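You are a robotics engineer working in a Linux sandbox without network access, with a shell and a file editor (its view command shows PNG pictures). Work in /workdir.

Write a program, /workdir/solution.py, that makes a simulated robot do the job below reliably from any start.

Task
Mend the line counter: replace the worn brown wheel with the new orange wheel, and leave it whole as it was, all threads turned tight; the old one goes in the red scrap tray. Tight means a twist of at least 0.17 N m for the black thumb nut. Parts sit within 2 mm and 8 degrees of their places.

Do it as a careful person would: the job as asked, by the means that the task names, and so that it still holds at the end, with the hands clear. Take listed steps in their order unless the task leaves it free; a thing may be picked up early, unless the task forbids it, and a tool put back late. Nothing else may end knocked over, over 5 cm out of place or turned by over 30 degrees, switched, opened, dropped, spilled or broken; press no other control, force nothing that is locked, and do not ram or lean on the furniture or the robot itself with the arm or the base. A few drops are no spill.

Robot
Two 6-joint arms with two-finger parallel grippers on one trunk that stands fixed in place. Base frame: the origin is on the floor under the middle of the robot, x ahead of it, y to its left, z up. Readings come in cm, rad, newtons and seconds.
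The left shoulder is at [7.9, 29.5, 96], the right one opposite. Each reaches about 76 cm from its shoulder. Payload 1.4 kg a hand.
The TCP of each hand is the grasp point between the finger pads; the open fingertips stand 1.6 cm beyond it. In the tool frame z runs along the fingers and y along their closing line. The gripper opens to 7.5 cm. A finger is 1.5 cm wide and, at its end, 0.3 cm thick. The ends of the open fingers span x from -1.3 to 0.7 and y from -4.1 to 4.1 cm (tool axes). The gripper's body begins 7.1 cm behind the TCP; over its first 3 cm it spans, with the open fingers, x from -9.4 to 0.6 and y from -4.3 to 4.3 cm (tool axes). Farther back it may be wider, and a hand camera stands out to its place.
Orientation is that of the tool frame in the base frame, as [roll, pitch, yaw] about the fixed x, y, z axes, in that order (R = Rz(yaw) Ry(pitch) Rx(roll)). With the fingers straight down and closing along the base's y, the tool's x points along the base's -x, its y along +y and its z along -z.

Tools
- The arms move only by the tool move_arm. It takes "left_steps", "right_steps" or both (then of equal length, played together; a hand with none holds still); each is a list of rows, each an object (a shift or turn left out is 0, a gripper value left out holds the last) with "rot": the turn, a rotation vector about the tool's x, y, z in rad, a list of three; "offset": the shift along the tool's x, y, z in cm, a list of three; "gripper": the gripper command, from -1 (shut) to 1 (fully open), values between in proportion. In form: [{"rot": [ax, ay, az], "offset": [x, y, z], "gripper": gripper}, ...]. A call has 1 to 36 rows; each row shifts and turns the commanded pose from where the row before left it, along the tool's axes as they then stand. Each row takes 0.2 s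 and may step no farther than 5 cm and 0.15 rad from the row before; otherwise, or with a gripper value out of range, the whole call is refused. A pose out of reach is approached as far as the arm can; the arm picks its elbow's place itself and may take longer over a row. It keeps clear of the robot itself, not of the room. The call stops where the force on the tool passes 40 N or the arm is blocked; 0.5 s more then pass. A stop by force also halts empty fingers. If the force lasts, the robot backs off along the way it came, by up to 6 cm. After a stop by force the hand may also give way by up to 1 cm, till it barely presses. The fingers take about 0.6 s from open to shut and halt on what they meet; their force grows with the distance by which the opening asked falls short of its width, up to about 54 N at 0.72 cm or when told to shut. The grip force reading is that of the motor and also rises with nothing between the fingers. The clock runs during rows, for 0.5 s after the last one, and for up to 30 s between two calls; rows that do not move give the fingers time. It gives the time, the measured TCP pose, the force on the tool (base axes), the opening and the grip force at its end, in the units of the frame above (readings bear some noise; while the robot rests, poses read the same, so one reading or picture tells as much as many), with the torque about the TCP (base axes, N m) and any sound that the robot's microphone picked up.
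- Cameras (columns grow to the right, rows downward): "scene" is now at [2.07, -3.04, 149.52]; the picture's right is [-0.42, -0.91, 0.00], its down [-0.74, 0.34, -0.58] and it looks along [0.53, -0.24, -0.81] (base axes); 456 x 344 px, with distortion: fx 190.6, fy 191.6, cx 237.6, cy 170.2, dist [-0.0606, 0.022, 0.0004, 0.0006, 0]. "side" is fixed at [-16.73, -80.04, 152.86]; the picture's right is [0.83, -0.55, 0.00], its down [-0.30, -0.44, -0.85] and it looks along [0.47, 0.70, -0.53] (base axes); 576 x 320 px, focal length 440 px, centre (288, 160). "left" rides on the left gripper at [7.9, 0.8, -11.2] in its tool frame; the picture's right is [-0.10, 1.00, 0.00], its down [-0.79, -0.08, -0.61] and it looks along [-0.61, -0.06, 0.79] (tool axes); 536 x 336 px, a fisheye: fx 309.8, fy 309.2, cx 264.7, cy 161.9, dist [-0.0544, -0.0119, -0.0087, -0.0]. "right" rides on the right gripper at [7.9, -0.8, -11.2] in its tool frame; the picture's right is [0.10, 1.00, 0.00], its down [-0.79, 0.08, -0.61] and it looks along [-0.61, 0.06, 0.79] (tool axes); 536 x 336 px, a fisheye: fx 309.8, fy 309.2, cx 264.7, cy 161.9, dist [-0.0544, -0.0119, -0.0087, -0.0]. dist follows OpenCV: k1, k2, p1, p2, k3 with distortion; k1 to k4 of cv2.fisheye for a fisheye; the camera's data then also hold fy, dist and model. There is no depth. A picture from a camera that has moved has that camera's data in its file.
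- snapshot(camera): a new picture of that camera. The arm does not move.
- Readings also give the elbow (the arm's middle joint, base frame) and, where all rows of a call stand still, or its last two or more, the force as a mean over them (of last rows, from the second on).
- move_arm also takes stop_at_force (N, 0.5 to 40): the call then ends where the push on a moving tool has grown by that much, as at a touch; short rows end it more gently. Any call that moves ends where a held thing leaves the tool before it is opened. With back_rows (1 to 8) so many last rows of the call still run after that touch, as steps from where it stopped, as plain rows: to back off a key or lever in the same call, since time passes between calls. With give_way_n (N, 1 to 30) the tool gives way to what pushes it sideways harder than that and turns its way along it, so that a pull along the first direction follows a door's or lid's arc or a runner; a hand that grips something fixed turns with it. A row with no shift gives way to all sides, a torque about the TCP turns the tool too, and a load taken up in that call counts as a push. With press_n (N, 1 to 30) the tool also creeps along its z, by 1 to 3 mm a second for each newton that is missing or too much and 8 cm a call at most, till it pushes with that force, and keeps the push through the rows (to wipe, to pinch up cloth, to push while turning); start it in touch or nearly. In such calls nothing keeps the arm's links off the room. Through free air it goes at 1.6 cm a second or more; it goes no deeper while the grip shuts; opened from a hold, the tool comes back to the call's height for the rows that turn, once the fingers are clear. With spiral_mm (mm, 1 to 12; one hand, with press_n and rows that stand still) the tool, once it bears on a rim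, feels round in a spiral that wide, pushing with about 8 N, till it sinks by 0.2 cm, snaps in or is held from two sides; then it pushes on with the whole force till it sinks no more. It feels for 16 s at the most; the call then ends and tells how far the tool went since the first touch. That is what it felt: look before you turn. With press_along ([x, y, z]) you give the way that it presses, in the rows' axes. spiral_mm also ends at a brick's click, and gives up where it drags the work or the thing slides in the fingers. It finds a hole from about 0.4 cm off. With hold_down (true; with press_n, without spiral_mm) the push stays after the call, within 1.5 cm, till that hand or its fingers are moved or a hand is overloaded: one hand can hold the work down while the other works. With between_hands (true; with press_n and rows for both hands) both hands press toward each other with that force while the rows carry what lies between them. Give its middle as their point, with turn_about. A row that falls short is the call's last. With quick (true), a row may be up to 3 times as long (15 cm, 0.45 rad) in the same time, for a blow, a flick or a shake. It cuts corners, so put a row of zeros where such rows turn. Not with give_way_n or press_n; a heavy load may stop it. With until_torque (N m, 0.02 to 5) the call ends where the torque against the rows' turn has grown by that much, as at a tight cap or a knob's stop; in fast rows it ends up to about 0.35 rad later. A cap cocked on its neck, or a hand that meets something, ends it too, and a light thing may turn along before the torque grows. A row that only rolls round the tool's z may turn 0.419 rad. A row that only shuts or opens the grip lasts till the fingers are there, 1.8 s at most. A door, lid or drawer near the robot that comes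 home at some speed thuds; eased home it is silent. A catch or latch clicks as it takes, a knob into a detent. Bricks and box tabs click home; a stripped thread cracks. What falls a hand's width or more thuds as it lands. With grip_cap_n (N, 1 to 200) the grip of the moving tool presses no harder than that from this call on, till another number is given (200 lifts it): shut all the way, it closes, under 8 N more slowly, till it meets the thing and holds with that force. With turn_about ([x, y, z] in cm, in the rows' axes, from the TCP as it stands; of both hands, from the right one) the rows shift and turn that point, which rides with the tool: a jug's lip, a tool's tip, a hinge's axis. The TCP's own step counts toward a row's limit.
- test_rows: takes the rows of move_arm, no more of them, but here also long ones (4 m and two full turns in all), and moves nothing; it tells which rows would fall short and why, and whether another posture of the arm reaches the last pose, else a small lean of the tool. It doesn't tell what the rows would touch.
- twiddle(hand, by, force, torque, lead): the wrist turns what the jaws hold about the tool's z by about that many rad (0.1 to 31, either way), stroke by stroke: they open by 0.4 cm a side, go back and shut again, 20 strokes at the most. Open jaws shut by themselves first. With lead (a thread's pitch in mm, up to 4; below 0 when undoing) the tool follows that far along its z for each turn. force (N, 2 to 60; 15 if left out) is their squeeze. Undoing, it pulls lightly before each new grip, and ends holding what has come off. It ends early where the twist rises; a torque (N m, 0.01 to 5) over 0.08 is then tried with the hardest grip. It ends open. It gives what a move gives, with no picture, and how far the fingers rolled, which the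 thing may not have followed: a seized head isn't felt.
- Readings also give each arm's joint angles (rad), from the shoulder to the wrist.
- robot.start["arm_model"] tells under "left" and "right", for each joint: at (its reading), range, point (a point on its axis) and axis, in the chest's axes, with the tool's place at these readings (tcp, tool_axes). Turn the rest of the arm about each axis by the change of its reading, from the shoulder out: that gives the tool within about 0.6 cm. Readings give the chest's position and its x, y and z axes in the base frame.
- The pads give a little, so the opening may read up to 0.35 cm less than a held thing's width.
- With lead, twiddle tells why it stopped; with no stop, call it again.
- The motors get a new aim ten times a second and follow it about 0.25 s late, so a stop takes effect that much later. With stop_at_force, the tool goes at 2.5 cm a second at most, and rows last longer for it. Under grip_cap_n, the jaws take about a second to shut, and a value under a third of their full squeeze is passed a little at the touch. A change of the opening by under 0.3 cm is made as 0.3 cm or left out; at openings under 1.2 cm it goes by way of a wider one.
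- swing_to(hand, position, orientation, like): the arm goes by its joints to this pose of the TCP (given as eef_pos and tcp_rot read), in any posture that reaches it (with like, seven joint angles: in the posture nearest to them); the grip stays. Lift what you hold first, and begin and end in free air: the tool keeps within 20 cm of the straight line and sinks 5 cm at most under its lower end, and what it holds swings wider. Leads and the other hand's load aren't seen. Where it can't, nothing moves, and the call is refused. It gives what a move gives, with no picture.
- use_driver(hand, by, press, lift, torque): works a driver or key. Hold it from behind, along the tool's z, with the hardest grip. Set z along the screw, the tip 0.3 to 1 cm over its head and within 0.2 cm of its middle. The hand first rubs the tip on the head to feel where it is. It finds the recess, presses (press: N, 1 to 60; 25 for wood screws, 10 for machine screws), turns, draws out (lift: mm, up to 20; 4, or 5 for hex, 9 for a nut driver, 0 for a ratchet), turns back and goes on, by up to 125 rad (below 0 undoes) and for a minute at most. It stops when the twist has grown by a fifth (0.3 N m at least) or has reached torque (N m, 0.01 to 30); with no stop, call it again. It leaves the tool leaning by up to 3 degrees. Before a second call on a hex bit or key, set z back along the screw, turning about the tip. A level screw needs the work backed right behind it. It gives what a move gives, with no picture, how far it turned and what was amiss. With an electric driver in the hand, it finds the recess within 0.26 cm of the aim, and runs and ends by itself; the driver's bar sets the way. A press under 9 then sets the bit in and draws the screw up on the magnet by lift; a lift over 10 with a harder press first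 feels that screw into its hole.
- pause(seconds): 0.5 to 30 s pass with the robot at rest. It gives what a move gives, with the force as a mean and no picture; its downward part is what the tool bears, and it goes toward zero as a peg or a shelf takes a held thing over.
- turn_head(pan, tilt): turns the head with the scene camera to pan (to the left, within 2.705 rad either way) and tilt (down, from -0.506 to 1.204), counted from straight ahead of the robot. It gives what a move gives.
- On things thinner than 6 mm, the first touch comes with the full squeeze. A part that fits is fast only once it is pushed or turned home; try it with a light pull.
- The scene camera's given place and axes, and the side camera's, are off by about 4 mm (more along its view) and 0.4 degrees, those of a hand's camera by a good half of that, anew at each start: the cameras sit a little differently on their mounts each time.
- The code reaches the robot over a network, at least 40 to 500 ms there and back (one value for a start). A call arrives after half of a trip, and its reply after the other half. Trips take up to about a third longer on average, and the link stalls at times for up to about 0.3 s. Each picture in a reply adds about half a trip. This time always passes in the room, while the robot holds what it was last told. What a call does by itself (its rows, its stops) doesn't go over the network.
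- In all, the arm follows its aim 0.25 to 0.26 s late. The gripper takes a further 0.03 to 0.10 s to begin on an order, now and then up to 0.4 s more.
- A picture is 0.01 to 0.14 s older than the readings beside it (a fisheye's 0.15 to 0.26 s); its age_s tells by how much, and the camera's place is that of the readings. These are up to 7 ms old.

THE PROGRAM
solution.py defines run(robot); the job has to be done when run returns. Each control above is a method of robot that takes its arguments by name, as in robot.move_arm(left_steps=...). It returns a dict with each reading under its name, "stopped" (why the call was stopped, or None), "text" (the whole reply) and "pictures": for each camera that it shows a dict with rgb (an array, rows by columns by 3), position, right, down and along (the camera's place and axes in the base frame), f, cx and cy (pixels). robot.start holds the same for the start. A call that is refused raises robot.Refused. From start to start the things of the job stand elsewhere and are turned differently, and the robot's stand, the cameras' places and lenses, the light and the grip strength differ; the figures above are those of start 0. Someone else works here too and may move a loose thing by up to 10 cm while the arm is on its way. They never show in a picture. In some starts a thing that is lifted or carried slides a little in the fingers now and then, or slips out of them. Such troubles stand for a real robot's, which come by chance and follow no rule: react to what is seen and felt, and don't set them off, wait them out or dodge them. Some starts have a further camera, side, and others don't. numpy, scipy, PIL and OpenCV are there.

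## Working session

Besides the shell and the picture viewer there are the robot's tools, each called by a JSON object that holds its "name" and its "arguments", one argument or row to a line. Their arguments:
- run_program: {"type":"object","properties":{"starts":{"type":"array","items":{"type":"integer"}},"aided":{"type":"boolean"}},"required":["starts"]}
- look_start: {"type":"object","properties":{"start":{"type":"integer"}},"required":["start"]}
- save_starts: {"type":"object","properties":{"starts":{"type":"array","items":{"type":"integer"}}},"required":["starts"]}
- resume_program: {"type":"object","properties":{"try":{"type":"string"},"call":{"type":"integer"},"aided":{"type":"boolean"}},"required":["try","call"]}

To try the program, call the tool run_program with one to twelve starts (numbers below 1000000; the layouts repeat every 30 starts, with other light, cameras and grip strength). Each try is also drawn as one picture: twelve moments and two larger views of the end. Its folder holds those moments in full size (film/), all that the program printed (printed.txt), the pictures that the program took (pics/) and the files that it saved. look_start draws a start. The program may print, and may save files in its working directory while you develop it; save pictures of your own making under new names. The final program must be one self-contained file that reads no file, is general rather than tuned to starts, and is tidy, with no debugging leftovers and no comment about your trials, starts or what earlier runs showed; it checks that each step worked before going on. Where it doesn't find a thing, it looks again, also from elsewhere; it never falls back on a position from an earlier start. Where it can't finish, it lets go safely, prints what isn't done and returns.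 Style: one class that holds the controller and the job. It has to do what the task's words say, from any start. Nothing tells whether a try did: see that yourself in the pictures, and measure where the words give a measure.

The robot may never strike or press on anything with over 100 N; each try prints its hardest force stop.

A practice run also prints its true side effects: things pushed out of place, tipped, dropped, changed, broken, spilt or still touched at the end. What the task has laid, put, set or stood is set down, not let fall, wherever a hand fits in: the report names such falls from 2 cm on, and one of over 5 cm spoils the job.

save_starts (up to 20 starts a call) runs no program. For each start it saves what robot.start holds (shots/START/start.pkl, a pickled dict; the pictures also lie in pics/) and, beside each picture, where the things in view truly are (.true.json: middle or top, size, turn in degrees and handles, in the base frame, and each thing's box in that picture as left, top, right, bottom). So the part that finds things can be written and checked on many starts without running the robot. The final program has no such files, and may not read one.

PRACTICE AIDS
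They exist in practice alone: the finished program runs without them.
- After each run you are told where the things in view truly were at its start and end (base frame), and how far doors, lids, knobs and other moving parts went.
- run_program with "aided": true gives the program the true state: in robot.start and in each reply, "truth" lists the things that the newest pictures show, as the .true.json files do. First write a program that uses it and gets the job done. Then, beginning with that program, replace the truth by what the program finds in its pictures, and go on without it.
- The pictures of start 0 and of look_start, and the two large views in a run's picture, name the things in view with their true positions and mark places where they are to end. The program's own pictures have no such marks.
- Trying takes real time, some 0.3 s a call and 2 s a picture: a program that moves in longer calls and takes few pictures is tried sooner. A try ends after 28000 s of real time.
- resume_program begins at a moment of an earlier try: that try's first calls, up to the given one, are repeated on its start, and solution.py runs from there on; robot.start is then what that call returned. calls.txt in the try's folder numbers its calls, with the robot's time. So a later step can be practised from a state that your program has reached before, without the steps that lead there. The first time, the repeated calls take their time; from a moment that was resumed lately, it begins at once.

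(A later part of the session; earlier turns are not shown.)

```bash
cd /workdir; ls; wc -l dev/*; cat dev/vis.py
```

```text
dev
pics
runs
shots
show_truth.py
solution.py
start0
   36 dev/base0.py
    2 dev/base1.py
   20 dev/cam.py
   87 dev/ex.py
   35 dev/kin.py
    4 dev/mk.sh
   49 dev/model.py
   14 dev/sheet.py
  201 dev/vis.py
  448 total
import numpy as np, cv2
from scipy.spatial import ConvexHull
from scipy.spatial.transform import Rotation

COLOURS = {'wood': (140, 105, 65), 'green': (78, 100, 80), 'steel': (130, 120, 112), 'black': (30, 27, 26),
           'white': (205, 190, 175), 'brown': (92, 62, 40), 'orange': (210, 100, 25), 'brass': (140, 85, 20),
           'red': (150, 25, 20), 'finger': (36, 30, 27), 'bore': (50,46,42)}

def frame(p=(0, 0, 0), rot=(0, 0, 0)):
    T = np.eye(4)
    T[:3, :3] = rot if np.ndim(rot) == 2 else Rotation.from_rotvec(rot).as_matrix()
    T[:3, 3] = p
    return T
inv = np.linalg.inv
def apply(T, pts): return np.asarray(pts, float) @ T[:3, :3].T + T[:3, 3]
def turn_of(T): return Rotation.from_matrix(T[:3, :3]).as_rotvec()
def tone(rgb):
    l = np.log(np.asarray(rgb, np.float32) + 10)
    return np.stack([l.mean(-1), 3 * (l[..., 0] - l[..., 1]), 1.5 * (l[..., 1] - l[..., 2])], -1)
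NAMES=list(COLOURS); TONES=tone(list(COLOURS.values()))

def hull(pts, colour, weight=1.0, name=''):
    h = ConvexHull(pts)
    eq = h.equations
    f, k = np.nonzero(h.neighbors > np.arange(len(eq))[:, None])
    g = h.neighbors[f, k]
    ends = np.stack([h.simplices[f, (k + 1) % 3], h.simplices[f, (k + 2) % 3]], 1)
    real = (eq[f, :3] * eq[g, :3]).sum(1) < 1 - 1e-8
    mid = h.points.mean(0)
    return dict(planes=np.unique(eq.round(7), axis=0), ends=h.points[ends[real]], faces=eq[np.stack([f, g], 1)[real]],
                mid=mid, reach=np.linalg.norm(h.points - mid, axis=1).max(), colour=NAMES.index(colour), weight=weight,name=name)

def solid(colour, rings, at=(0, 0), half=(0, 0), weight=1.0,name=''):
    n = 32 if rings[0][0] > 0.7 else 16
    a = (np.arange(n) + 0.5) * 2 * np.pi / n
    u = np.stack([np.cos(a), np.sin(a)], 1)
    grow = 1 + (np.pi / n) ** 2 / 3
    return hull(np.vstack([np.c_[at + np.sign(u) * half + u * r * grow, np.full(n, z)] for r, z in rings]), colour, weight,name)

def project(pic, X):
    k = pic['dist']
    r = np.hypot(X[..., 0], X[..., 1]) + 1e-9
    t = np.arctan2(r, X[..., 2])
    t = t * (1 + k[0] * t**2 + k[1] * t**4 + k[2] * t**6 + k[3] * t**8)
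    return X[..., :2] * (t / r)[..., None] * [pic['f'], pic['fy']] + [pic['cx'], pic['cy']]

def rays(pic, uv):
    k = pic['dist']
    m = (np.asarray(uv, float) - [pic['cx'], pic['cy']]) / [pic['f'], pic['fy']]
    d = t = np.linalg.norm(m, axis=-1) + 1e-9
    for _ in range(6):
        t = np.minimum(d / (1 + k[0] * t**2 + k[1] * t**4 + k[2] * t**6 + k[3] * t**8), 1.3)
    return np.concatenate([m * (np.sin(t) / d)[..., None], np.cos(t)[..., None]], -1)

def cast(scene, dirs):
    """scene: list of (solid, pose in the camera's frame)"""
    depth, which = np.full(len(dirs), np.inf), np.full(len(dirs), -1)
    for i, (s, T) in enumerate(scene):
        mid = apply(T, s['mid'])
        near = np.nonzero(mid @ mid - (dirs @ mid) ** 2 < s['reach'] ** 2)[0]
        if not len(near): continue
        n = s['planes'][:, :3] @ T[:3, :3].T
        along = dirs[near] @ n.T
        t = (n @ T[:3, 3] - s['planes'][:, 3]) / np.where(np.abs(along) < 1e-9, 1e-9, along)
        enter = np.where(along < 0, t, -np.inf).max(1)
        hit = (enter < np.where(along >= 0, t, np.inf).min(1)) & (enter > 0) & (enter < depth[near])
        depth[near[hit]], which[near[hit]] = enter[hit], i
    return depth, which

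def outline(pic, solids, T, others, step=2.5, margin=1.5):
    eye = inv(T)[:3, 3]
    P, D, O = [], [], []
    for i, s in enumerate(solids):
        if not s['weight']: continue
        front = s['faces'] @ np.r_[eye, 1] > 0
        e = s['ends'][front[:, 0] != front[:, 1]]
        if not len(e): continue
        uv = project(pic, apply(T, e))
        length = np.linalg.norm(uv[:, 1] - uv[:, 0], axis=1) + 1e-9
        end = np.cumsum(length)
        at = np.arange(step / 2, end[-1], step)
        j = np.searchsorted(end, at)
        P.append(e[j, 1] + (e[j, 0] - e[j, 1]) * ((end[j] - at) / length[j])[:, None])
        D.append(np.c_[e[j, 1] - e[j, 0], np.tile(s['mid'], (len(j), 1))])
        O.append(np.full(len(j), i))
    P, D, O = np.vstack(P), np.vstack(D), np.concatenate(O)
    X = apply(T, P)
    uv = project(pic, X)
    d = D[:, :3] / np.linalg.norm(D[:, :3], axis=1)[:, None]
    n = (project(pic, apply(T, P + 0.01 * d)) - uv)[:, ::-1] * [1, -1]
    n /= np.linalg.norm(n, axis=1)[:, None] + 1e-12
    n *= np.sign(((uv - project(pic, apply(T, P + 0.01 * (D[:, 3:] - P)))) * n).sum(1))[:, None]
    h, w = pic['rgb'].shape[:2]
    ok = (uv > 3).all(1) & (uv < [w - 4, h - 4]).all(1) & (X[:, 2] > 0.5 * np.linalg.norm(X, axis=1))
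    P, O, X, uv, n = P[ok], O[ok], X[ok], uv[ok], n[ok]
    scene = [(s, T) for s in solids] + others
    colour = np.array([s['colour'] for s, _ in scene] + [0])
    offs = np.array([-margin, -0.4, 0.4, margin, -3 * margin, 3 * margin])
    depth, which = cast(scene, rays(pic, uv + offs[:, None, None] * n).reshape(-1, 3))
    depth, which = depth.reshape(6, -1), which.reshape(6, -1)
    c = colour[which]
    ok = (which[1] == O) & (c[0] == c[1]) & (c[2] == c[3]) & (c[1] != c[2]) & (depth[2] > np.linalg.norm(X, axis=1) - 0.3)
    fing=NAMES.index('finger')
    ok &= (c[1] == fing) | (c != fing).all(0)
    weight = np.array([s['weight'] for s in solids])[O]
    return dict(P=P[ok], uv=uv[ok], n=n[ok], step=(TONES[c[2]] - TONES[c[1]])[ok], w=weight[ok], owner=O[ok], out=c[2][ok])

def sample(img, uv):
    uv = uv.astype(np.float32)
    return cv2.remap(img, uv[..., 0], uv[..., 1], cv2.INTER_LINEAR, borderMode=cv2.BORDER_REPLICATE)

def prep(pic):
    if 'tone' not in pic:
        pic['soft'] = cv2.GaussianBlur(pic['rgb'].astype(np.float32), (0, 0), 0.6)
        pic['tone'] = tone(pic['soft'])
    return pic

def likeness(diff, step):
    size = np.linalg.norm(step, axis=-1)
    along = (diff * step).sum(-1) / size
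    across = np.sqrt(np.maximum((diff**2).sum(-1) - along**2, 0))
    return np.maximum(along - 0.5 * across, 0) / size

def match(pic, o, reach):
    t = np.arange(-reach - 3, reach + 3.01, 0.5)
    line = o['uv'][:, None] + t[:, None] * o['n'][:, None]
    tones = sample(pic['tone'], line)
    score = likeness(tones[:, 6:] - tones[:, :-6], o['step'][:, None])[:, 3:-3]
    tt = t[6:-6]
    best = (np.sqrt(score) * np.exp(-0.5 * (tt / reach) ** 2)).argmax(1)
    rows = np.arange(len(best))
    k = best
    for _ in range(4):
        k = np.where(score[rows, np.minimum(k + 1, len(tt) - 1)] > score[rows, k], np.minimum(k + 1, len(tt) - 1), k)
        k = np.where(score[rows, np.maximum(k - 1, 0)] > score[rows, k], np.maximum(k - 1, 0), k)
    at = tt[k]
    s = np.arange(-2, 2.01, 0.5)
    for _ in range(2):
        rgb = sample(pic['soft'], o['uv'][:, None] + (at[:, None] + s)[..., None] * o['n'][:, None])
        jump = rgb[:, -1] - rgb[:, 0]
        mean = rgb.mean(1, keepdims=True)
        grey = mean[:, 0] / np.linalg.norm(mean[:, 0], axis=1, keepdims=True).clip(1)
        axis = jump - 0.8 * grey * (jump * grey).sum(1, keepdims=True)
        slope = np.maximum(np.diff((rgb * axis[:, None]).sum(2), axis=1), 0) ** 2 + 1e-9
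        at = at + (slope * (s[1:] - 0.25)).sum(1) / slope.sum(1)
    return at, np.clip(score[rows, k] / 0.35, 0, 1) * (score[rows, k] > 0.12)

def search(pic, solids, T, others, reach, rolls=(0,), scales=(1,)):
    o = outline(pic, solids, T, others, step=5)
    if len(o['P']) < 8: return T
    pitch = 2 if reach <= 24 else 3
    img = cv2.GaussianBlur(pic['tone'], (0, 0), pitch / 2)
    g = np.arange(-reach, reach + 0.1, pitch)
    shifts = np.stack(np.meshgrid(g, g), -1).reshape(-1, 2)
    mid = apply(T, o['P'].mean(0))
    view = mid / np.linalg.norm(mid)
    best = (-1, T)
    for roll in rolls:
        for scale in scales:
            U = frame(mid * (scale - 1), view * roll) @ T
            at = project(pic, apply(U, o['P']))[:, None] + shifts
            diff = sample(img, at + pitch * o['n'][:, None]) - sample(img, at - pitch * o['n'][:, None])
            score = o['w'] @ np.minimum(likeness(diff, o['step'][:, None]), 0.5) * (1 - 0.15 * (shifts**2).sum(1) / reach**2)
            if score.max() > best[0]:
                to = rays(pic, project(pic, mid) + shifts[score.argmax()])
                best = (score.max(), frame(rot=np.cross(view, to)) @ U)
    return best[1]

def fit(pic, solids, T, others, prior, spread, reaches=(6, 4, 3, 2.5), info=False):
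    """prior: pose in the camera's frame; spread: 6x6 whitening matrix for (shift, turn) in the body's frame"""
    for reach in reaches:
        o = outline(pic, solids, T, others)
        if len(o['P']) < 6: return T, 0.0, o, np.zeros((6,6))
        at, w0 = match(pic, o, reach)
        goal = o['uv'] + at[:, None] * o['n']
        for cut in (1.5 * reach, reach, 0.7 * reach, 0.7 * reach):
            X = apply(T, o['P'])
            uv = project(pic, X)
            miss = ((goal - uv) * o['n']).sum(1)
            G = np.stack([((project(pic, X + 0.01 * a) - uv) * o['n']).sum(1) for a in T[:3, :3].T], 1) * 100
            J = np.c_[G, np.cross(o['P'], G)]
            w = w0 * o['w'] * np.maximum(1 - (miss / cut) ** 2, 0) ** 2
            off = inv(prior) @ T
            H = J.T @ (J * w[:, None])
            S = spread.T @ spread
            d = np.linalg.solve(H + S, J.T @ (w * miss) - S @ np.r_[off[:3, 3], turn_of(off)])
            T = T @ frame(d[:3], d[3:])
    o['miss'], o['w0'], o['goal'] = miss, w0, goal
    good = (o['w'] * (w0 > 0) * (np.abs(miss) < 1.2)).sum() / o['w'].sum()
    return T, good, o, H

def draw(pic, o, sc=3, crop=None):
    im = cv2.resize(np.clip(255*(pic['rgb'][:, :, ::-1]/255.)**0.7,0,255).astype(np.uint8), None, fx=sc, fy=sc, interpolation=cv2.INTER_CUBIC)
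    if 'goal' in o:
        for uv, g, m, n, w in zip(o['uv'], o['goal'], o['miss'], o['n'], o['w0']):
            a = (g - m * n + .5) * sc - .5; b = (g + .5) * sc - .5
            col = (0, 255, 0) if w > 0 and abs(m) < 1.2 else ((0, 0, 255) if w > 0 else (255, 0, 255))
            if w > 0: cv2.line(im, tuple((a*16).astype(int)), tuple((b*16).astype(int)), (0, 255, 255), 1, cv2.LINE_AA, 4)
            cv2.circle(im, tuple((a*16).astype(int)), 16, col, -1, cv2.LINE_AA, 4)
    if crop: im = im[crop[1]*sc:crop[3]*sc, crop[0]*sc:crop[2]*sc]
    return im
```

```bash
cd /workdir; cat dev/model.py dev/kin.py dev/ex.py dev/mk.sh; cat /tmp/e.py
```

```text
from vis import *
G=dict(px0=-4.0,px1=5.6,py=7.5,pz=1.2,pr=0.15,sx=3.95,sy=6.5,sr=0.33,sz=1.4,nutz=0.4,neck=0.7,postr=0.6,rolx=3.67,rolr=0.85,rolz=3.4,rolz0=1.8,
       bx=1.5,br=1.0,bb=0.1,dx=1.4,dy=2.0,lx0=-0.33,lx1=0.85,ly=1.56,nutr=1.22,wr=2.6,wb=0.12,hub=1.78,gearr=1.42,spr=0.8,
       studr=0.3,studz=7.5,axr=0.3,axz=6.3)
def rod(c,r,z0,z1,b=0,**k):
    return solid(c,[(r,z0),(r,z1)] if not b else [(r-b,z0),(r,z0+b),(r,z1-b),(r-b,z1)],**k)
def build(g):
    g=type('G',(),g); m={}
    cx=(g.px0+g.px1)/2
    m['base']=[solid('green',[(g.pr*.7,0),(g.pr,g.pr*.5),(g.pr,g.pz-g.pr),(g.pr*.7,g.pz-.3*g.pr),(0.01,g.pz)],at=(cx,0),half=((g.px1-g.px0)/2-g.pr,g.py-g.pr),name='plate')]
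    m['base']+=[solid('white',[(g.sr,g.pz),(g.sr*.8,g.sz)],at=(cx+a*g.sx,b*g.sy),name='screw') for a in(-1,1) for b in(-1,1)]
    m['base']+=[rod('steel',g.postr,1.2,5.6,at=(0,b*5.8),name='post',weight=.5) for b in(-1,1)]
    m['base']+=[rod('white',g.rolr,g.rolz0,g.rolz,at=(g.rolx,0),name='roller')]
    m['bridge']=[rod('green',g.br,0,1,g.bb,half=(g.bx-g.br,7-g.br),name='bridge'),rod('black',.15,1,2.8,.1,half=(g.dx-.15,g.dy-.15),name='dial'),
                 rod('white',.01,2.8,2.81,at=((g.lx0+g.lx1)/2,0),half=((g.lx1-g.lx0)/2,g.ly),name='label')]
    m['nut']=[rod('black',g.nutr,g.nutz,1.4,.05,name='nut'),rod('black',g.neck,0,g.nutz,name='neck',weight=0)]
    for k,c in(('old','brown'),('new','orange')):
        m[k]=[rod(c,g.wr,0,1.6,g.wb,name=k),rod('steel',g.hub,1.59,1.61,name='hub')]
    m['gear']=[rod('brass',g.gearr,0,1,name='gear')]
    m['spacer']=[rod('white',g.spr,0,1,name='spacer')]
    return m
SEATS={'bridge':(0,0,5.6),'nutL':(0,5.8,6.6),'nutR':(0,-5.8,6.6),'old':(0,0,1.8),'spacer':(0,0,3.4),'gear':(0,0,4.4)}
def moved(s,T):
    R,t=T[:3,:3],T[:3,3]
    def pl(e): n=e[...,:3]@R.T; return np.concatenate([n,e[...,3:]-(n@t)[...,None]],-1)
    return dict(s,planes=pl(s['planes']),faces=pl(s['faces']),ends=apply(T,s['ends']),mid=apply(T,s['mid']))
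def counter(m,parts=SEATS):
    out=list(m['base'])
    for k in parts:
        out+=[moved(s,frame(SEATS[k])) for s in m[k[:3] if k.startswith('nut') else k]]
    return out
def fingers(gap):
    out=[]
    for s in(-1,1):
        prof=[(1.6,0.0,0.3),(-1.0,-2.0,1.05),(-7,-6,2.8)]
        for (z0,x0,t0),(z1,x1,t1) in zip(prof,prof[1:]):
            out.append(hull([(x,s*(gap/2+y),z) for z,xb,t in((z0,x0,t0),(z1,x1,t1)) for x,y in((.55,0),(.55,t),(xb,0),(xb,0.3))],'finger',name='finger'))
    out.append(hull([(x,y,z) for x in(-3,.8) for y in(-6.5,6.5) for z in(-6.3,-9.5)],'finger',0))
    return out
MOUNT={'left':frame([7.94,.8,-11.1],[-.497,-.547,1.602]),'right':frame([7.93,-.8,-11.1],[-.534,-.483,1.415])}
def campose(pic): return frame(pic['position'],Rotation.from_matrix(np.array([pic['right'],pic['down'],pic['along']]).T).as_matrix())
def toolpose(r,h): return frame(r[h+'_eef_pos'],Rotation.from_euler('xyz',r[h+'_tcp_rot']).as_matrix())
def snaps(path):
    import pickle
    st,log=pickle.load(open(path,'rb'))[:2];last=st;out=[]
    for n,k,r in log:
        if n=='snapshot': out.append((k['camera'],prep(r['pictures'][k['camera']]),last))
        elif 'left_eef_pos' in r: last=r
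    return out
import numpy as np, pickle
from scipy.spatial.transform import Rotation as Rot
DOWN=np.array([[-1.,0,0],[0,1,0],[0,0,-1]])
def rv(v): return Rot.from_rotvec(v).as_matrix()
def rz(a): return rv([0,0,a])
def ry(a): return rv([0,a,0])
def rx(a): return rv([a,0,0])
class Arm:
    def __init__(s,start,h):
        m=start['arm_model'][h]; k=[i for i in range(7) if m['range'][i][1]>m['range'][i][0]]
        s.k=k
        C=np.array(start['chest axes']).T; c=np.array(start['chest position'])
        s.q0=np.array(m['at'])[k]; s.lim=np.array(m['range'])[k]
        s.pt=np.array(m['point'])[k]@C.T+c; s.ax=np.array(m['axis'])[k]@C.T; s.ax/=np.linalg.norm(s.ax,axis=1)[:,None]
        s.p0=C@np.array(m['tcp'])+c; s.R0=Rot.from_matrix(C@np.array(m['tool_axes']).T).as_matrix()
    def fk(s,q):
        R=np.eye(3);t=np.zeros(3);P=[];A=[]
        for i in range(6):
            P.append(R@s.pt[i]+t);A.append(R@s.ax[i])
            Ri=rv(s.ax[i]*(q[i]-s.q0[i])); t=t+R@(s.pt[i]-Ri@s.pt[i]); R=R@Ri
        p=R@s.p0+t; P=np.array(P);A=np.array(A)
        J=np.vstack([np.cross(A,p-P).T,A.T])
        return p,R@s.R0,J,P
    def ik(s,p,R,q=None):
        q=s.q0.copy() if q is None else q.copy()
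        W=np.array([1,1,1,20,20,20.])
        for i in range(60):
            p1,R1,J,_=s.fk(q)
            e=np.r_[p-p1,Rot.from_matrix(R@R1.T).as_rotvec()]*W
            if np.linalg.norm(e)<0.001: return q,min((q-s.lim[:,0]).min(),(s.lim[:,1]-q).min())
            Jw=J*W[:,None]
            d=np.linalg.solve(Jw.T@Jw+0.5*np.eye(6),Jw.T@e)
            q=q+d*min(1,0.4/np.abs(d).max())
            q[2]=max(q[2],0.0)
        return q,-9
np.set_printoptions(precision=2,suppress=True,linewidth=200)
def ori(yaw,tilt): return rz(np.radians(yaw))@ry(-np.radians(tilt))@DOWN
BAND=np.array([5,15,-17,13,9,8])*1e-3
class X:
    def __init__(s,robot):
        s.r=robot; s.last=robot.start; s.log=[]
        s.cmd={h:toolpose(s.last,h) for h in('left','right')}
        s.arm={h:Arm(robot.start,h) for h in s.cmd}
    def pose(s,h): return toolpose(s.last,h)
    def q(s,h,T=None):
        T=s.pose(h) if T is None else T
        a=s.arm[h]; return a.ik(T[:3,3],T[:3,:3],np.array(s.last[h+'_joint angles'])[a.k])[0]
    def fk(s,h,q):
        p,R=s.arm[h].fk(q)[:2]; return frame(p,R)
    def call(s,name,**k):
        r=getattr(s.r,name)(**k)
        if 'left_eef_pos' in r: s.last=r
        s.log.append((name,k,r))
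        return r
    def line(s,A,B,step=2.5,rstep=0.12,n=None):
        v=turn_of(inv(A)@B); d=B[:3,3]-A[:3,3]
        n=n or max(1,int(np.ceil(max(np.linalg.norm(d)/step,np.linalg.norm(v)/rstep))))
        return [frame(A[:3,3]+d*f,A[:3,:3]@rv(v*f)) for f in np.arange(1,n+1)/n]
    def play(s,h,path,g=None,**k):
        rows=[]
        for i,U in enumerate(path):
          for T in s.line(s.cmd[h],U,*((14,.44) if k.get('quick') else (4.9,0.148))):
            d=inv(s.cmd[h])@T
            row={'offset':d[:3,3].round(2).tolist(),'rot':turn_of(d).round(4).tolist()}
            s.cmd[h]=s.cmd[h]@frame(row['offset'],row['rot'])
            gi=g[i] if isinstance(g,list) else g
            if gi is not None: row['gripper']=float(gi)
            rows.append(row)
        for i in range(0,len(rows),36):
            r=s.call('move_arm',**{h+'_steps':rows[i:i+36]},**k)
            if r['stopped'] or any('reach' in k for k in r): print('STOP',r['stopped'],[v for k,v in r.items() if 'reach' in k])
        return r
    def go(s,h,T,g=None,step=2.5,**k): return s.play(h,s.line(s.cmd[h],T,step),g,**k)
    def snap(s,h): return prep(s.call('snapshot',camera=h)['pictures'][h])
    def save(s): pickle.dump((s.r.start,s.log),open('log.pkl','wb'))
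def skew(v): return np.cross(np.eye(3),v)
class Y(X):
    def setup(s,W):
        s.W=W; s.m=build(G); s.on=dict(SEATS)
        s.x={h:np.zeros(18) for h in s.cmd}
        s.P0=np.r_[[1]*3,[.02]*3,.01,.02,.02,.03,.03,.07,[.006]*6]**2
        s.P={h:np.diag(s.P0) for h in s.cmd}; s.qs={h:s.q(h) for h in s.cmd}
    def lever(s,h,T):
        q=s.q(h,T); J=s.arm[h].fk(q)[2]; B=np.eye(6); B[:3,3:]=-skew(T[:3,3]-s.W[:3,3])
        rho=np.exp(-np.linalg.norm(q-s.qs[h])/0.6)
        return np.c_[B,J,J],rho,q
    def err(s,h,T):
        A,rho,_=s.lever(h,T); return A@(s.x[h]*np.r_[[1]*12,[rho]*6])
    def true(s,h,T=None):
        T=s.pose(h) if T is None else T; e=s.err(h,T)
        return inv(s.W)@frame(T[:3,3]+e[:3],rv(e[3:])@T[:3,:3])
    def read(s,h,U):
        U=s.W@U; T=U
        for _ in range(3):
            e=s.err(h,T); T=frame(U[:3,3]-e[:3],rv(-e[3:])@U[:3,:3])
        return T
    def look(s,h,first=False):
        pic=s.snap(h); tool=campose(pic)@inv(MOUNT[h]); M=inv(MOUNT[h])
        C=counter(s.m,s.on); oth=[(f,M) for f in fingers(s.last[h+'_finger_gap'])]
        T0=M@inv(s.true(h,tool))
        T=search(pic,C,T0,oth,*((48,(-.1,-.05,0,.05,.1),(.95,1,1.05)) if first else (14,)))
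        T,good,o,H=fit(pic,C,T,oth,T,np.diag([1,1,1,30,30,30.]),(8,6,4,3,2.5))
        U=s.W@inv(T)@M; d=(inv(T)@M)[:3,3]-s.true(h,tool)[:3,3]
        print('look good %.2f n %d'%(good,len(o['P'])),'surprise mm',d*10)
        if good>0.5:
            A,rho,q=s.lever(h,tool); F=np.r_[[1]*12,[rho]*6]
            x=s.x[h]*F; P=s.P[h]*np.outer(F,F)+np.diag(s.P0*(1-F**2))
            z=np.r_[U[:3,3]-tool[:3,3],Rot.from_matrix(U[:3,:3]@tool[:3,:3].T).as_rotvec()]
            K=P@A.T@np.linalg.inv(A@P@A.T+np.diag(np.r_[[.04]*3,[.005]*3]**2))
            s.x[h]=x+K@(z-A@x); s.P[h]=P-K@A@P; s.qs[h]=q
        return pic
    def grip(s,p,yaw,tilt): return frame(p,ori(yaw,tilt))@frame([-.25,0,-1.6])
    def tip(s,h): return apply(s.true(h),[.25,0,1.6])
    def to(s,h,U,g=None,settle=False):
        T=s.read(h,U); path=s.line(s.cmd[h],T)
        if settle: path+=s.dither(h,T)
        return s.play(h,path,g)
    def dither(s,h,T):
        q=s.q(h,T); return [s.fk(h,q+BAND*a*(-1)**i) for i,a in enumerate(np.linspace(2,.6,8))]+[T]
    def truth(s,name):
        return [(t['centre'],t['yaw'],t['tilt']) for t in s.last.get('truth',[]) if name in t['name'] and 'centre' in t]
def gv(w): return 2*w/7.5-1
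#!/bin/bash
# exploration build: concatenates the dev modules and the given experiment
cd /workdir
( cat dev/vis.py; grep -v '^from vis' dev/model.py; cat dev/kin.py; cat dev/ex.py; cat $1 ) > solution.py
def run(robot):
    x=Y(robot);h='left'
    x.setup(frame([46.5,9.5,74]))
    x.go('right',frame([25,-28,98],DOWN))
    x.to(h,x.grip([-4,0,13],0,20)); x.look(h,True)
    def park(p,yaw,tilt,w,name):
        x.to(h,x.grip([p[0],p[1],11],yaw,tilt)); x.to(h,x.grip([p[0],p[1],p[2]+1.5],yaw,tilt),settle=True)
        x.to(h,x.grip([p[0],p[1],p[2]-.4],yaw,tilt)); print('down',x.tip(h),x.truth(name))
        x.play(h,[x.cmd[h]]*2,gv(w)); x.to(h,x.grip([p[0],p[1],p[2]+2],yaw,tilt));x.snap(h); print('parked',x.truth(name))
        x.to(h,x.grip([p[0],p[1],11],yaw,tilt))
    N=np.array([0,5.8,7.1]); y0,y1=-120,80;tl=15
    for y in (y1,y0):
        x.to(h,x.grip(N+[0,0,2.5],y,tl),gv(4.2)); x.look(h)
    del x.on['nutL']
    x.to(h,x.grip(N,y0,tl),settle=True); print('tip err',(x.tip(h)-N)*10)
    for k in range(22):
        n=9 if k%2 else 12
        T=x.cmd[h]
        r=x.play(h,[T]*2+[x.read(h,x.grip(N+[0,0,.7*f**2],y0+(y1-y0)*f,tl)) for f in np.arange(1,n+1)/n],-1,quick=True)
        print(n,'turned',r[h+'_finger_gap'],r[h+'_gripper_force'],(x.tip(h)-N)*10,r[h+'_moment'],r[h+'_contact_force'],x.truth('nut')[0],r['time'])
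        if x.tip(h)[2]-N[2]>0.5 and k>0: break
        N[2]+=.1*(y1-y0)/360
        T=x.read(h,x.grip(N,y1,tl))
        r=x.play(h,[T,T]+[x.read(h,x.grip(N,y,tl)) for y in np.linspace(y1,y0,n+1)[1:]],gv(4.2),quick=True)
        print('back err',(x.tip(h)-N)*10,x.truth('nut')[0],r['time'])
    x.to(h,x.grip([0,5.8,10],y1,tl)); x.to(h,x.grip([0,5.8,10],0,tl));x.look(h); print(x.truth('nut'))
    park([-2,13,.6],0,tl,4.2,'nut')
    N=np.array([0,-5.8,7.0])
    x.to(h,x.grip(N+[0,0,3],45,0));x.look(h);del x.on['nutR']
    x.to(h,x.grip(N,45,0),settle=True)
    for k in range(3):
        r=x.call('twiddle',hand=h,by=-31,lead=-1.0,force=25); print(r['text'][r['text'].find('right_elbow'):],x.tip(h),r[h+'_finger_gap'],x.truth('nut'),r['time'])
        if r[h+'_gripper_force']>5: break
    x.cmd[h]=x.pose(h)
    U=x.true(h);U[2,3]+=3;x.to(h,U)
    x.to(h,x.grip([0,-5.8,11],0,0));x.look(h)
    park([-8,13,.5],0,0,4.2,'nut')
    tl=20
    for name,z,z0,w,p in(('bridge',6.9,5.6,6,(-8.5,3)),('gear',4.55,4.4,5,(4,13)),('spacer',3.55,3.4,3.6,(-5,18)),('old',2.1,1.8,7.2,(2,19))):
        x.to(h,x.grip([-3,0,12],0,tl),gv(w));x.look(h)
        x.to(h,x.grip([0,0,z+3],0,tl));x.look(h)
        x.to(h,x.grip([0,0,z],0,tl),settle=True);print(name,x.tip(h));x.look(h)
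        r=x.play(h,[x.cmd[h]]*2,-1);print(r[h+'_finger_gap'],x.tip(h));x.look(h)
        del x.on[name]
        tn={'old':'brown'}.get(name,name)
        for zz in (z+1,z+2.5,z-z0+9):
            r=x.to(h,x.grip([0,0,zz],0,tl),settle=False);print(x.tip(h),x.truth(tn),r[h+'_contact_force'])
        x.look(h)
        park([p[0],p[1],z-z0],0,tl,w,tn)
    for p,y,t in(([0,0,8],0,20),([-3,0,9],0,35),([0,5.8,9],0,25),([0,-5.8,9],0,25),([0,0,10],-60,20),([0,0,10],60,15),([0,0,4],0,20),([0,0,9],0,3),([-3,0,16],0,10)):
        x.to(h,x.grip(p,y,t),1);x.look(h)
    x.save()
```

```bash
cd /workdir; ls runs runs/008_start10 runs/008_start10/pics | head -100; cat dev/sheet.py; cat runs/008_start10/printed.txt | head -80
```

```text
runs:
003_start0
004_start10
005_start10
006_start10
007_start10
008_start10
008_start2

runs/008_start10:
calls.txt
film
film.png
log.pkl
pics
printed.txt
solution.py

runs/008_start10/pics:
000_left.json
000_left.png
000_right.json
000_right.png
000_scene.json
000_scene.png
000_side.json
000_side.png
004_left.json
004_left.png
006_left.json
006_left.png
009_left.json
009_left.png
077_left.json
077_left.png
084_left.json
084_left.png
087_left.json
087_left.png
093_left.json
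093_left.png
100_left.json
100_left.png
104_left.json
104_left.png
106_left.json
106_left.png
108_left.json
108_left.png
110_left.json
110_left.png
115_left.json
115_left.png
121_left.json
121_left.png
125_left.json
125_left.png
127_left.json
127_left.png
129_left.json
129_left.png
131_left.json
131_left.png
135_left.json
135_left.png
142_left.json
142_left.png
145_left.json
145_left.png
147_left.json
147_left.png
150_left.json
150_left.png
152_left.json
152_left.png
156_left.json
156_left.png
163_left.json
163_left.png
166_left.json
166_left.png
168_left.json
168_left.png
170_left.json
170_left.png
172_left.json
172_left.png
177_left.json
177_left.png
183_left.json
183_left.png
186_left.json
186_left.png
189_left.json
189_left.png
191_left.json
191_left.png
193_left.json
193_left.png
195_left.json
import cv2,numpy as np,sys,glob
def sheet(ims,name,cols=3,sc=1,crop=None,labels=None):
    out=[]
    for i,im in enumerate(ims):
        lab=labels[i] if labels else (im.split('/')[-1] if isinstance(im,str) else '')
        if isinstance(im,str): im=cv2.imread(im)
        if crop: im=im[crop[1]:crop[3],crop[0]:crop[2]]
        if sc!=1: im=cv2.resize(im,None,fx=sc,fy=sc,interpolation=cv2.INTER_CUBIC)
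        im=np.ascontiguousarray(im); cv2.putText(im,str(lab),(3,13),0,0.45,(0,255,255),1)
        out.append(im)
    H=max(o.shape[0] for o in out);W=max(o.shape[1] for o in out)
    out=[cv2.copyMakeBorder(o,0,H-o.shape[0],0,W-o.shape[1],0) for o in out]
    while len(out)%cols: out.append(out[0]*0)
    cv2.imwrite(name,np.vstack([np.hstack(out[i:i+cols]) for i in range(0,len(out),cols)]))
look good 0.95 n 581 surprise mm [ 2.55  3.06 -5.33]
look good 0.94 n 304 surprise mm [-1.11  1.43  0.9 ]
STOP None ['row 4 (row 4: joint 6 at its end (1 is at the shoulder); short by 0.1 cm and 0.122 rad)']
look good 0.96 n 275 surprise mm [-0.82  0.47  0.49]
tip err [-2.76  2.42  2.15]
STOP None ['row 3 (row 3: joint 6 at its end (1 is at the shoulder); short by 0.1 cm and 0.297 rad)']
12 turned 2.37 59.7 [-0.75  3.21  2.28] [0.04, 0.04, -0.05] [-0.8, 0.0, 0.4] ([46.5, 15.3, 81.3], -90.0, 0) 16.3
back err [-1.85  4.3  -4.17] ([46.5, 15.3, 81.3], -90.0, 0) 20.0
9 turned 2.37 59.4 [-0.67  1.28 -3.49] [0.28, 0.36, -0.08] [-4.0, 0.7, -4.3] ([46.5, 15.3, 81.4], 109.0, 0) 23.2
back err [-2.53  3.9  -3.54] ([46.5, 15.3, 81.4], 110.0, 0) 26.3
12 turned 2.38 59.7 [-1.05  2.23 -2.33] [0.29, 0.69, -0.08] [-0.6, 0.3, -0.7] ([46.5, 15.3, 81.4], -51.0, 0) 30.1
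back err [-2.76  5.03 -4.4 ] ([46.5, 15.3, 81.4], -50.0, 0) 33.8
9 turned 2.39 60.0 [-0.67  1.09 -3.4 ] [-0.03, -0.02, -0.08] [-6.4, 2.9, -3.7] ([46.5, 15.3, 81.5], 149.0, 0) 37.0
back err [-3.71  3.7  -4.55] ([46.5, 15.3, 81.5], 149.0, 0) 40.0
12 turned 2.41 59.6 [-0.8   1.18 -2.93] [0.29, 0.55, -0.07] [1.6, -2.1, -3.7] ([46.5, 15.3, 81.5], -11.0, 0) 43.8
back err [-1.47  3.58 -3.57] ([46.5, 15.3, 81.5], -11.0, 0) 47.4
9 turned 2.41 59.4 [-0.82  1.83 -2.68] [0.13, 0.28, -0.05] [-5.3, 2.7, -3.4] ([46.5, 15.3, 81.6], -172.0, 0) 50.6
back err [-2.24  4.28 -3.86] ([46.5, 15.3, 81.6], -172.0, 0) 53.7
12 turned 2.41 60.4 [-0.89  1.69 -2.63] [0.37, 0.45, -0.09] [-3.2, 0.2, -3.7] ([46.5, 15.3, 81.6], 27.0, 0) 57.7
back err [-3.31  4.27 -4.2 ] ([46.5, 15.3, 81.6], 27.0, 0) 61.4
9 turned 2.39 59.9 [-0.53  1.47 -2.39] [0.23, 0.49, -0.07] [1.1, -1.2, -4.8] ([46.5, 15.3, 81.7], -135.0, 0) 64.7
back err [-2.97  4.24 -3.66] ([46.5, 15.3, 81.7], -135.0, 0) 68.0
12 turned 2.37 60.2 [-0.59  1.53 -3.04] [0.09, 0.29, -0.07] [-4.7, 1.2, -3.2] ([46.5, 15.3, 81.7], 65.0, 0) 71.8
back err [-2.5   4.51 -3.9 ] ([46.5, 15.3, 81.7], 65.0, 0) 75.4
9 turned 2.38 60.4 [-0.81  1.49 -3.19] [0.21, 0.47, -0.09] [-2.9, 1.3, -3.3] ([46.5, 15.3, 81.8], -95.0, 0) 78.6
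back err [-3.27  4.93 -4.47] ([46.5, 15.3, 81.8], -95.0, 0) 81.6
12 turned 2.39 59.9 [-0.64  1.11 -3.66] [0.16, 0.04, -0.06] [-5.3, 2.8, -3.9] ([46.5, 15.3, 81.8], 105.0, 0) 85.3
back err [-2.86  4.78 -3.73] ([46.5, 15.3, 81.8], 105.0, 0) 89.1
9 turned 2.39 60.1 [-2.05  4.77  3.64] [0.01, -0.01, -0.07] [-6.1, 2.1, -0.2] ([46.3, 15.7, 82.5], -55.0, 1) 92.2
back err [-1.85  4.08 -3.27] ([45.2, 21.4, 74.7], -49.0, 0) 95.3
12 turned 0.0 41.5 [-2.54  4.59  3.47] [0.03, -0.05, -0.05] [-6.9, 3.0, 0.3] ([45.2, 21.4, 74.7], -49.0, 0) 99.1
back err [-3.05  4.51 -4.42] ([45.2, 21.4, 74.7], -49.0, 0) 102.7
9 turned 0.0 46.1 [-3.32  4.1   3.12] [-0.01, -0.08, -0.08] [-6.2, 3.0, -1.2] ([45.2, 21.4, 74.7], -49.0, 0) 105.9
back err [-2.95  4.04 -4.59] ([45.2, 21.4, 74.7], -49.0, 0) 108.9
12 turned 0.0 45.5 [-2.    5.71  3.57] [0.0, -0.03, -0.06] [-7.5, 4.0, -0.6] ([45.2, 21.4, 74.7], -49.0, 0) 113.1
back err [-3.27  4.51 -4.14] ([45.2, 21.4, 74.7], -49.0, 0) 116.8
9 turned 0.0 41.8 [-2.36  6.3   3.91] [0.02, -0.05, -0.03] [-4.2, 2.5, -0.6] ([45.2, 21.4, 74.7], -49.0, 0) 120.0
back err [-2.82  4.88 -3.5 ] ([45.2, 21.4, 74.7], -49.0, 0) 123.0
12 turned 0.0 45.3 [-3.55  6.37  3.36] [0.0, -0.02, -0.09] [-3.0, 1.8, -0.4] ([45.2, 21.4, 74.7], -49.0, 0) 126.9
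back err [-2.82  3.99 -4.03] ([45.2, 21.4, 74.7], -49.0, 0) 130.5
9 turned 0.0 45.6 [-2.7   6.52  3.59] [0.03, -0.06, -0.07] [-6.1, 2.4, 0.7] ([45.2, 21.4, 74.7], -49.0, 0) 133.7
back err [-2.64  4.98 -4.62] ([45.2, 21.4, 74.7], -49.0, 0) 136.8
12 turned 0.0 40.8 [-2.47  5.44  3.17] [0.01, -0.04, -0.12] [-5.1, 2.5, -0.3] ([45.2, 21.4, 74.7], -49.0, 0) 140.8
back err [-2.32  3.8  -4.23] ([45.2, 21.4, 74.7], -49.0, 0) 144.4
9 turned 0.0 44.7 [-2.42  5.49  3.2 ] [0.02, -0.05, -0.08] [-4.9, 3.8, -1.3] ([45.2, 21.4, 74.7], -49.0, 0) 147.6
back err [-2.69  4.19 -3.32] ([45.2, 21.4, 74.7], -49.0, 0) 150.6
12 turned 0.0 46.0 [-2.75  6.32  3.25] [0.01, -0.05, -0.11] [-3.9, 1.6, 0.1] ([45.2, 21.4, 74.7], -49.0, 0) 154.6
back err [-2.54  4.78 -4.16] ([45.2, 21.4, 74.7], -49.0, 0) 158.3
9 turned 0.0 44.9 [-2.34  6.24  2.79] [0.02, -0.03, -0.07] [-2.6, 2.3, -1.0] ([45.2, 21.4, 74.7], -49.0, 0) 161.7
back err [-2.5   4.88 -3.02] ([45.2, 21.4, 74.7], -49.0, 0) 164.7
STOP None ['row 6 (row 6: joint 6 at its end (1 is at the shoulder); short by 0.1 cm and 0.122 rad)']
STOP None ['row 1 (row 1: joint 6 at its end (1 is at the shoulder); short by 0.1 cm and 0.105 rad)']
look good 0.70 n 476 surprise mm [-3.27 -3.1   2.31]
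[([45.2, 21.4, 74.7], -49.0, 0), ([46.5, 3.7, 81.3], -90.0, 0)]
down [7.08 2.64 1.3 ] [([45.2, 21.4, 74.7], -49.0, 0), ([46.5, 3.7, 81.3], -90.0, 0)]
parked [([45.2, 21.4, 74.7], -49.0, 0), ([46.5, 3.7, 81.3], -90.0, 0)]
look good 0.81 n 143 surprise mm [-1.5  -3.58 -0.6 ]
right_elbow: [4.59, -30.11, 122.21]
chest position: [-0.01, -0.0, 96.01]
chest axes: [[1.0, 0.0, 0.0], [0.0, 1.0, 0.0], [0.0, 0.0, 1.0]]
head pan, tilt: [0.487, 0.941]
fingers rolled: 0.0
strokes: 0
stopped: the jaws are shut, and hold nothing [-9.16 13.43  5.36] 0.0 [([45.2, 21.4, 74.7], -49.0, 0), ([46.5, 3.7, 81.3], -90.0, 0)] 187.9
STOP None ['row 12 (row 12: joint 4 at its end (1 is at the shoulder); short by 0.5 cm and 0.035 rad)']
look good 0.92 n 496 surprise mm [ 2.77 -0.22  0.75]
down [-5.48 15.92  0.31] [([45.2, 21.4, 74.7], -49.0, 0), ([46.5, 3.7, 81.3], -90.0, 0)]
parked [([45.2, 21.4, 74.7], -49.0, 0), ([46.5, 3.7, 81.3], -90.0, 0)]
look good 0.90 n 523 surprise mm [ 1.36  0.22 -1.17]
look good 0.90 n 538 surprise mm [-0.32 -2.52  0.72]
bridge [0.16 1.49 8.02]
look good 0.85 n 589 surprise mm [ 1.36 -0.37  0.65]
0.0 [0.63 1.77 8.19]
look good 0.85 n 575 surprise mm [0.5  0.21 0.46]
[0.64 1.74 8.28] [([46.5, 9.5, 81.0], -90.0, 0)] [-2.2, 0.2, 2.6]
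[-0.27  2.11  8.43] [([46.5, 9.5, 81.0], -90.0, 0)] [-3.9, 1.5, -1.7]
[-0.37  2.22  8.86] [([46.5, 9.5, 81.0], -90.0, 0)] [1.7, -1.0, -1.9]
look good 0.48 n 508 surprise mm [-0.63  0.45 -2.25]
down [-7.66  5.99  0.91] [([46.5, 9.5, 81.0], -90.0, 0)]
parked [([46.5, 9.5, 81.0], -90.0, 0)]
```

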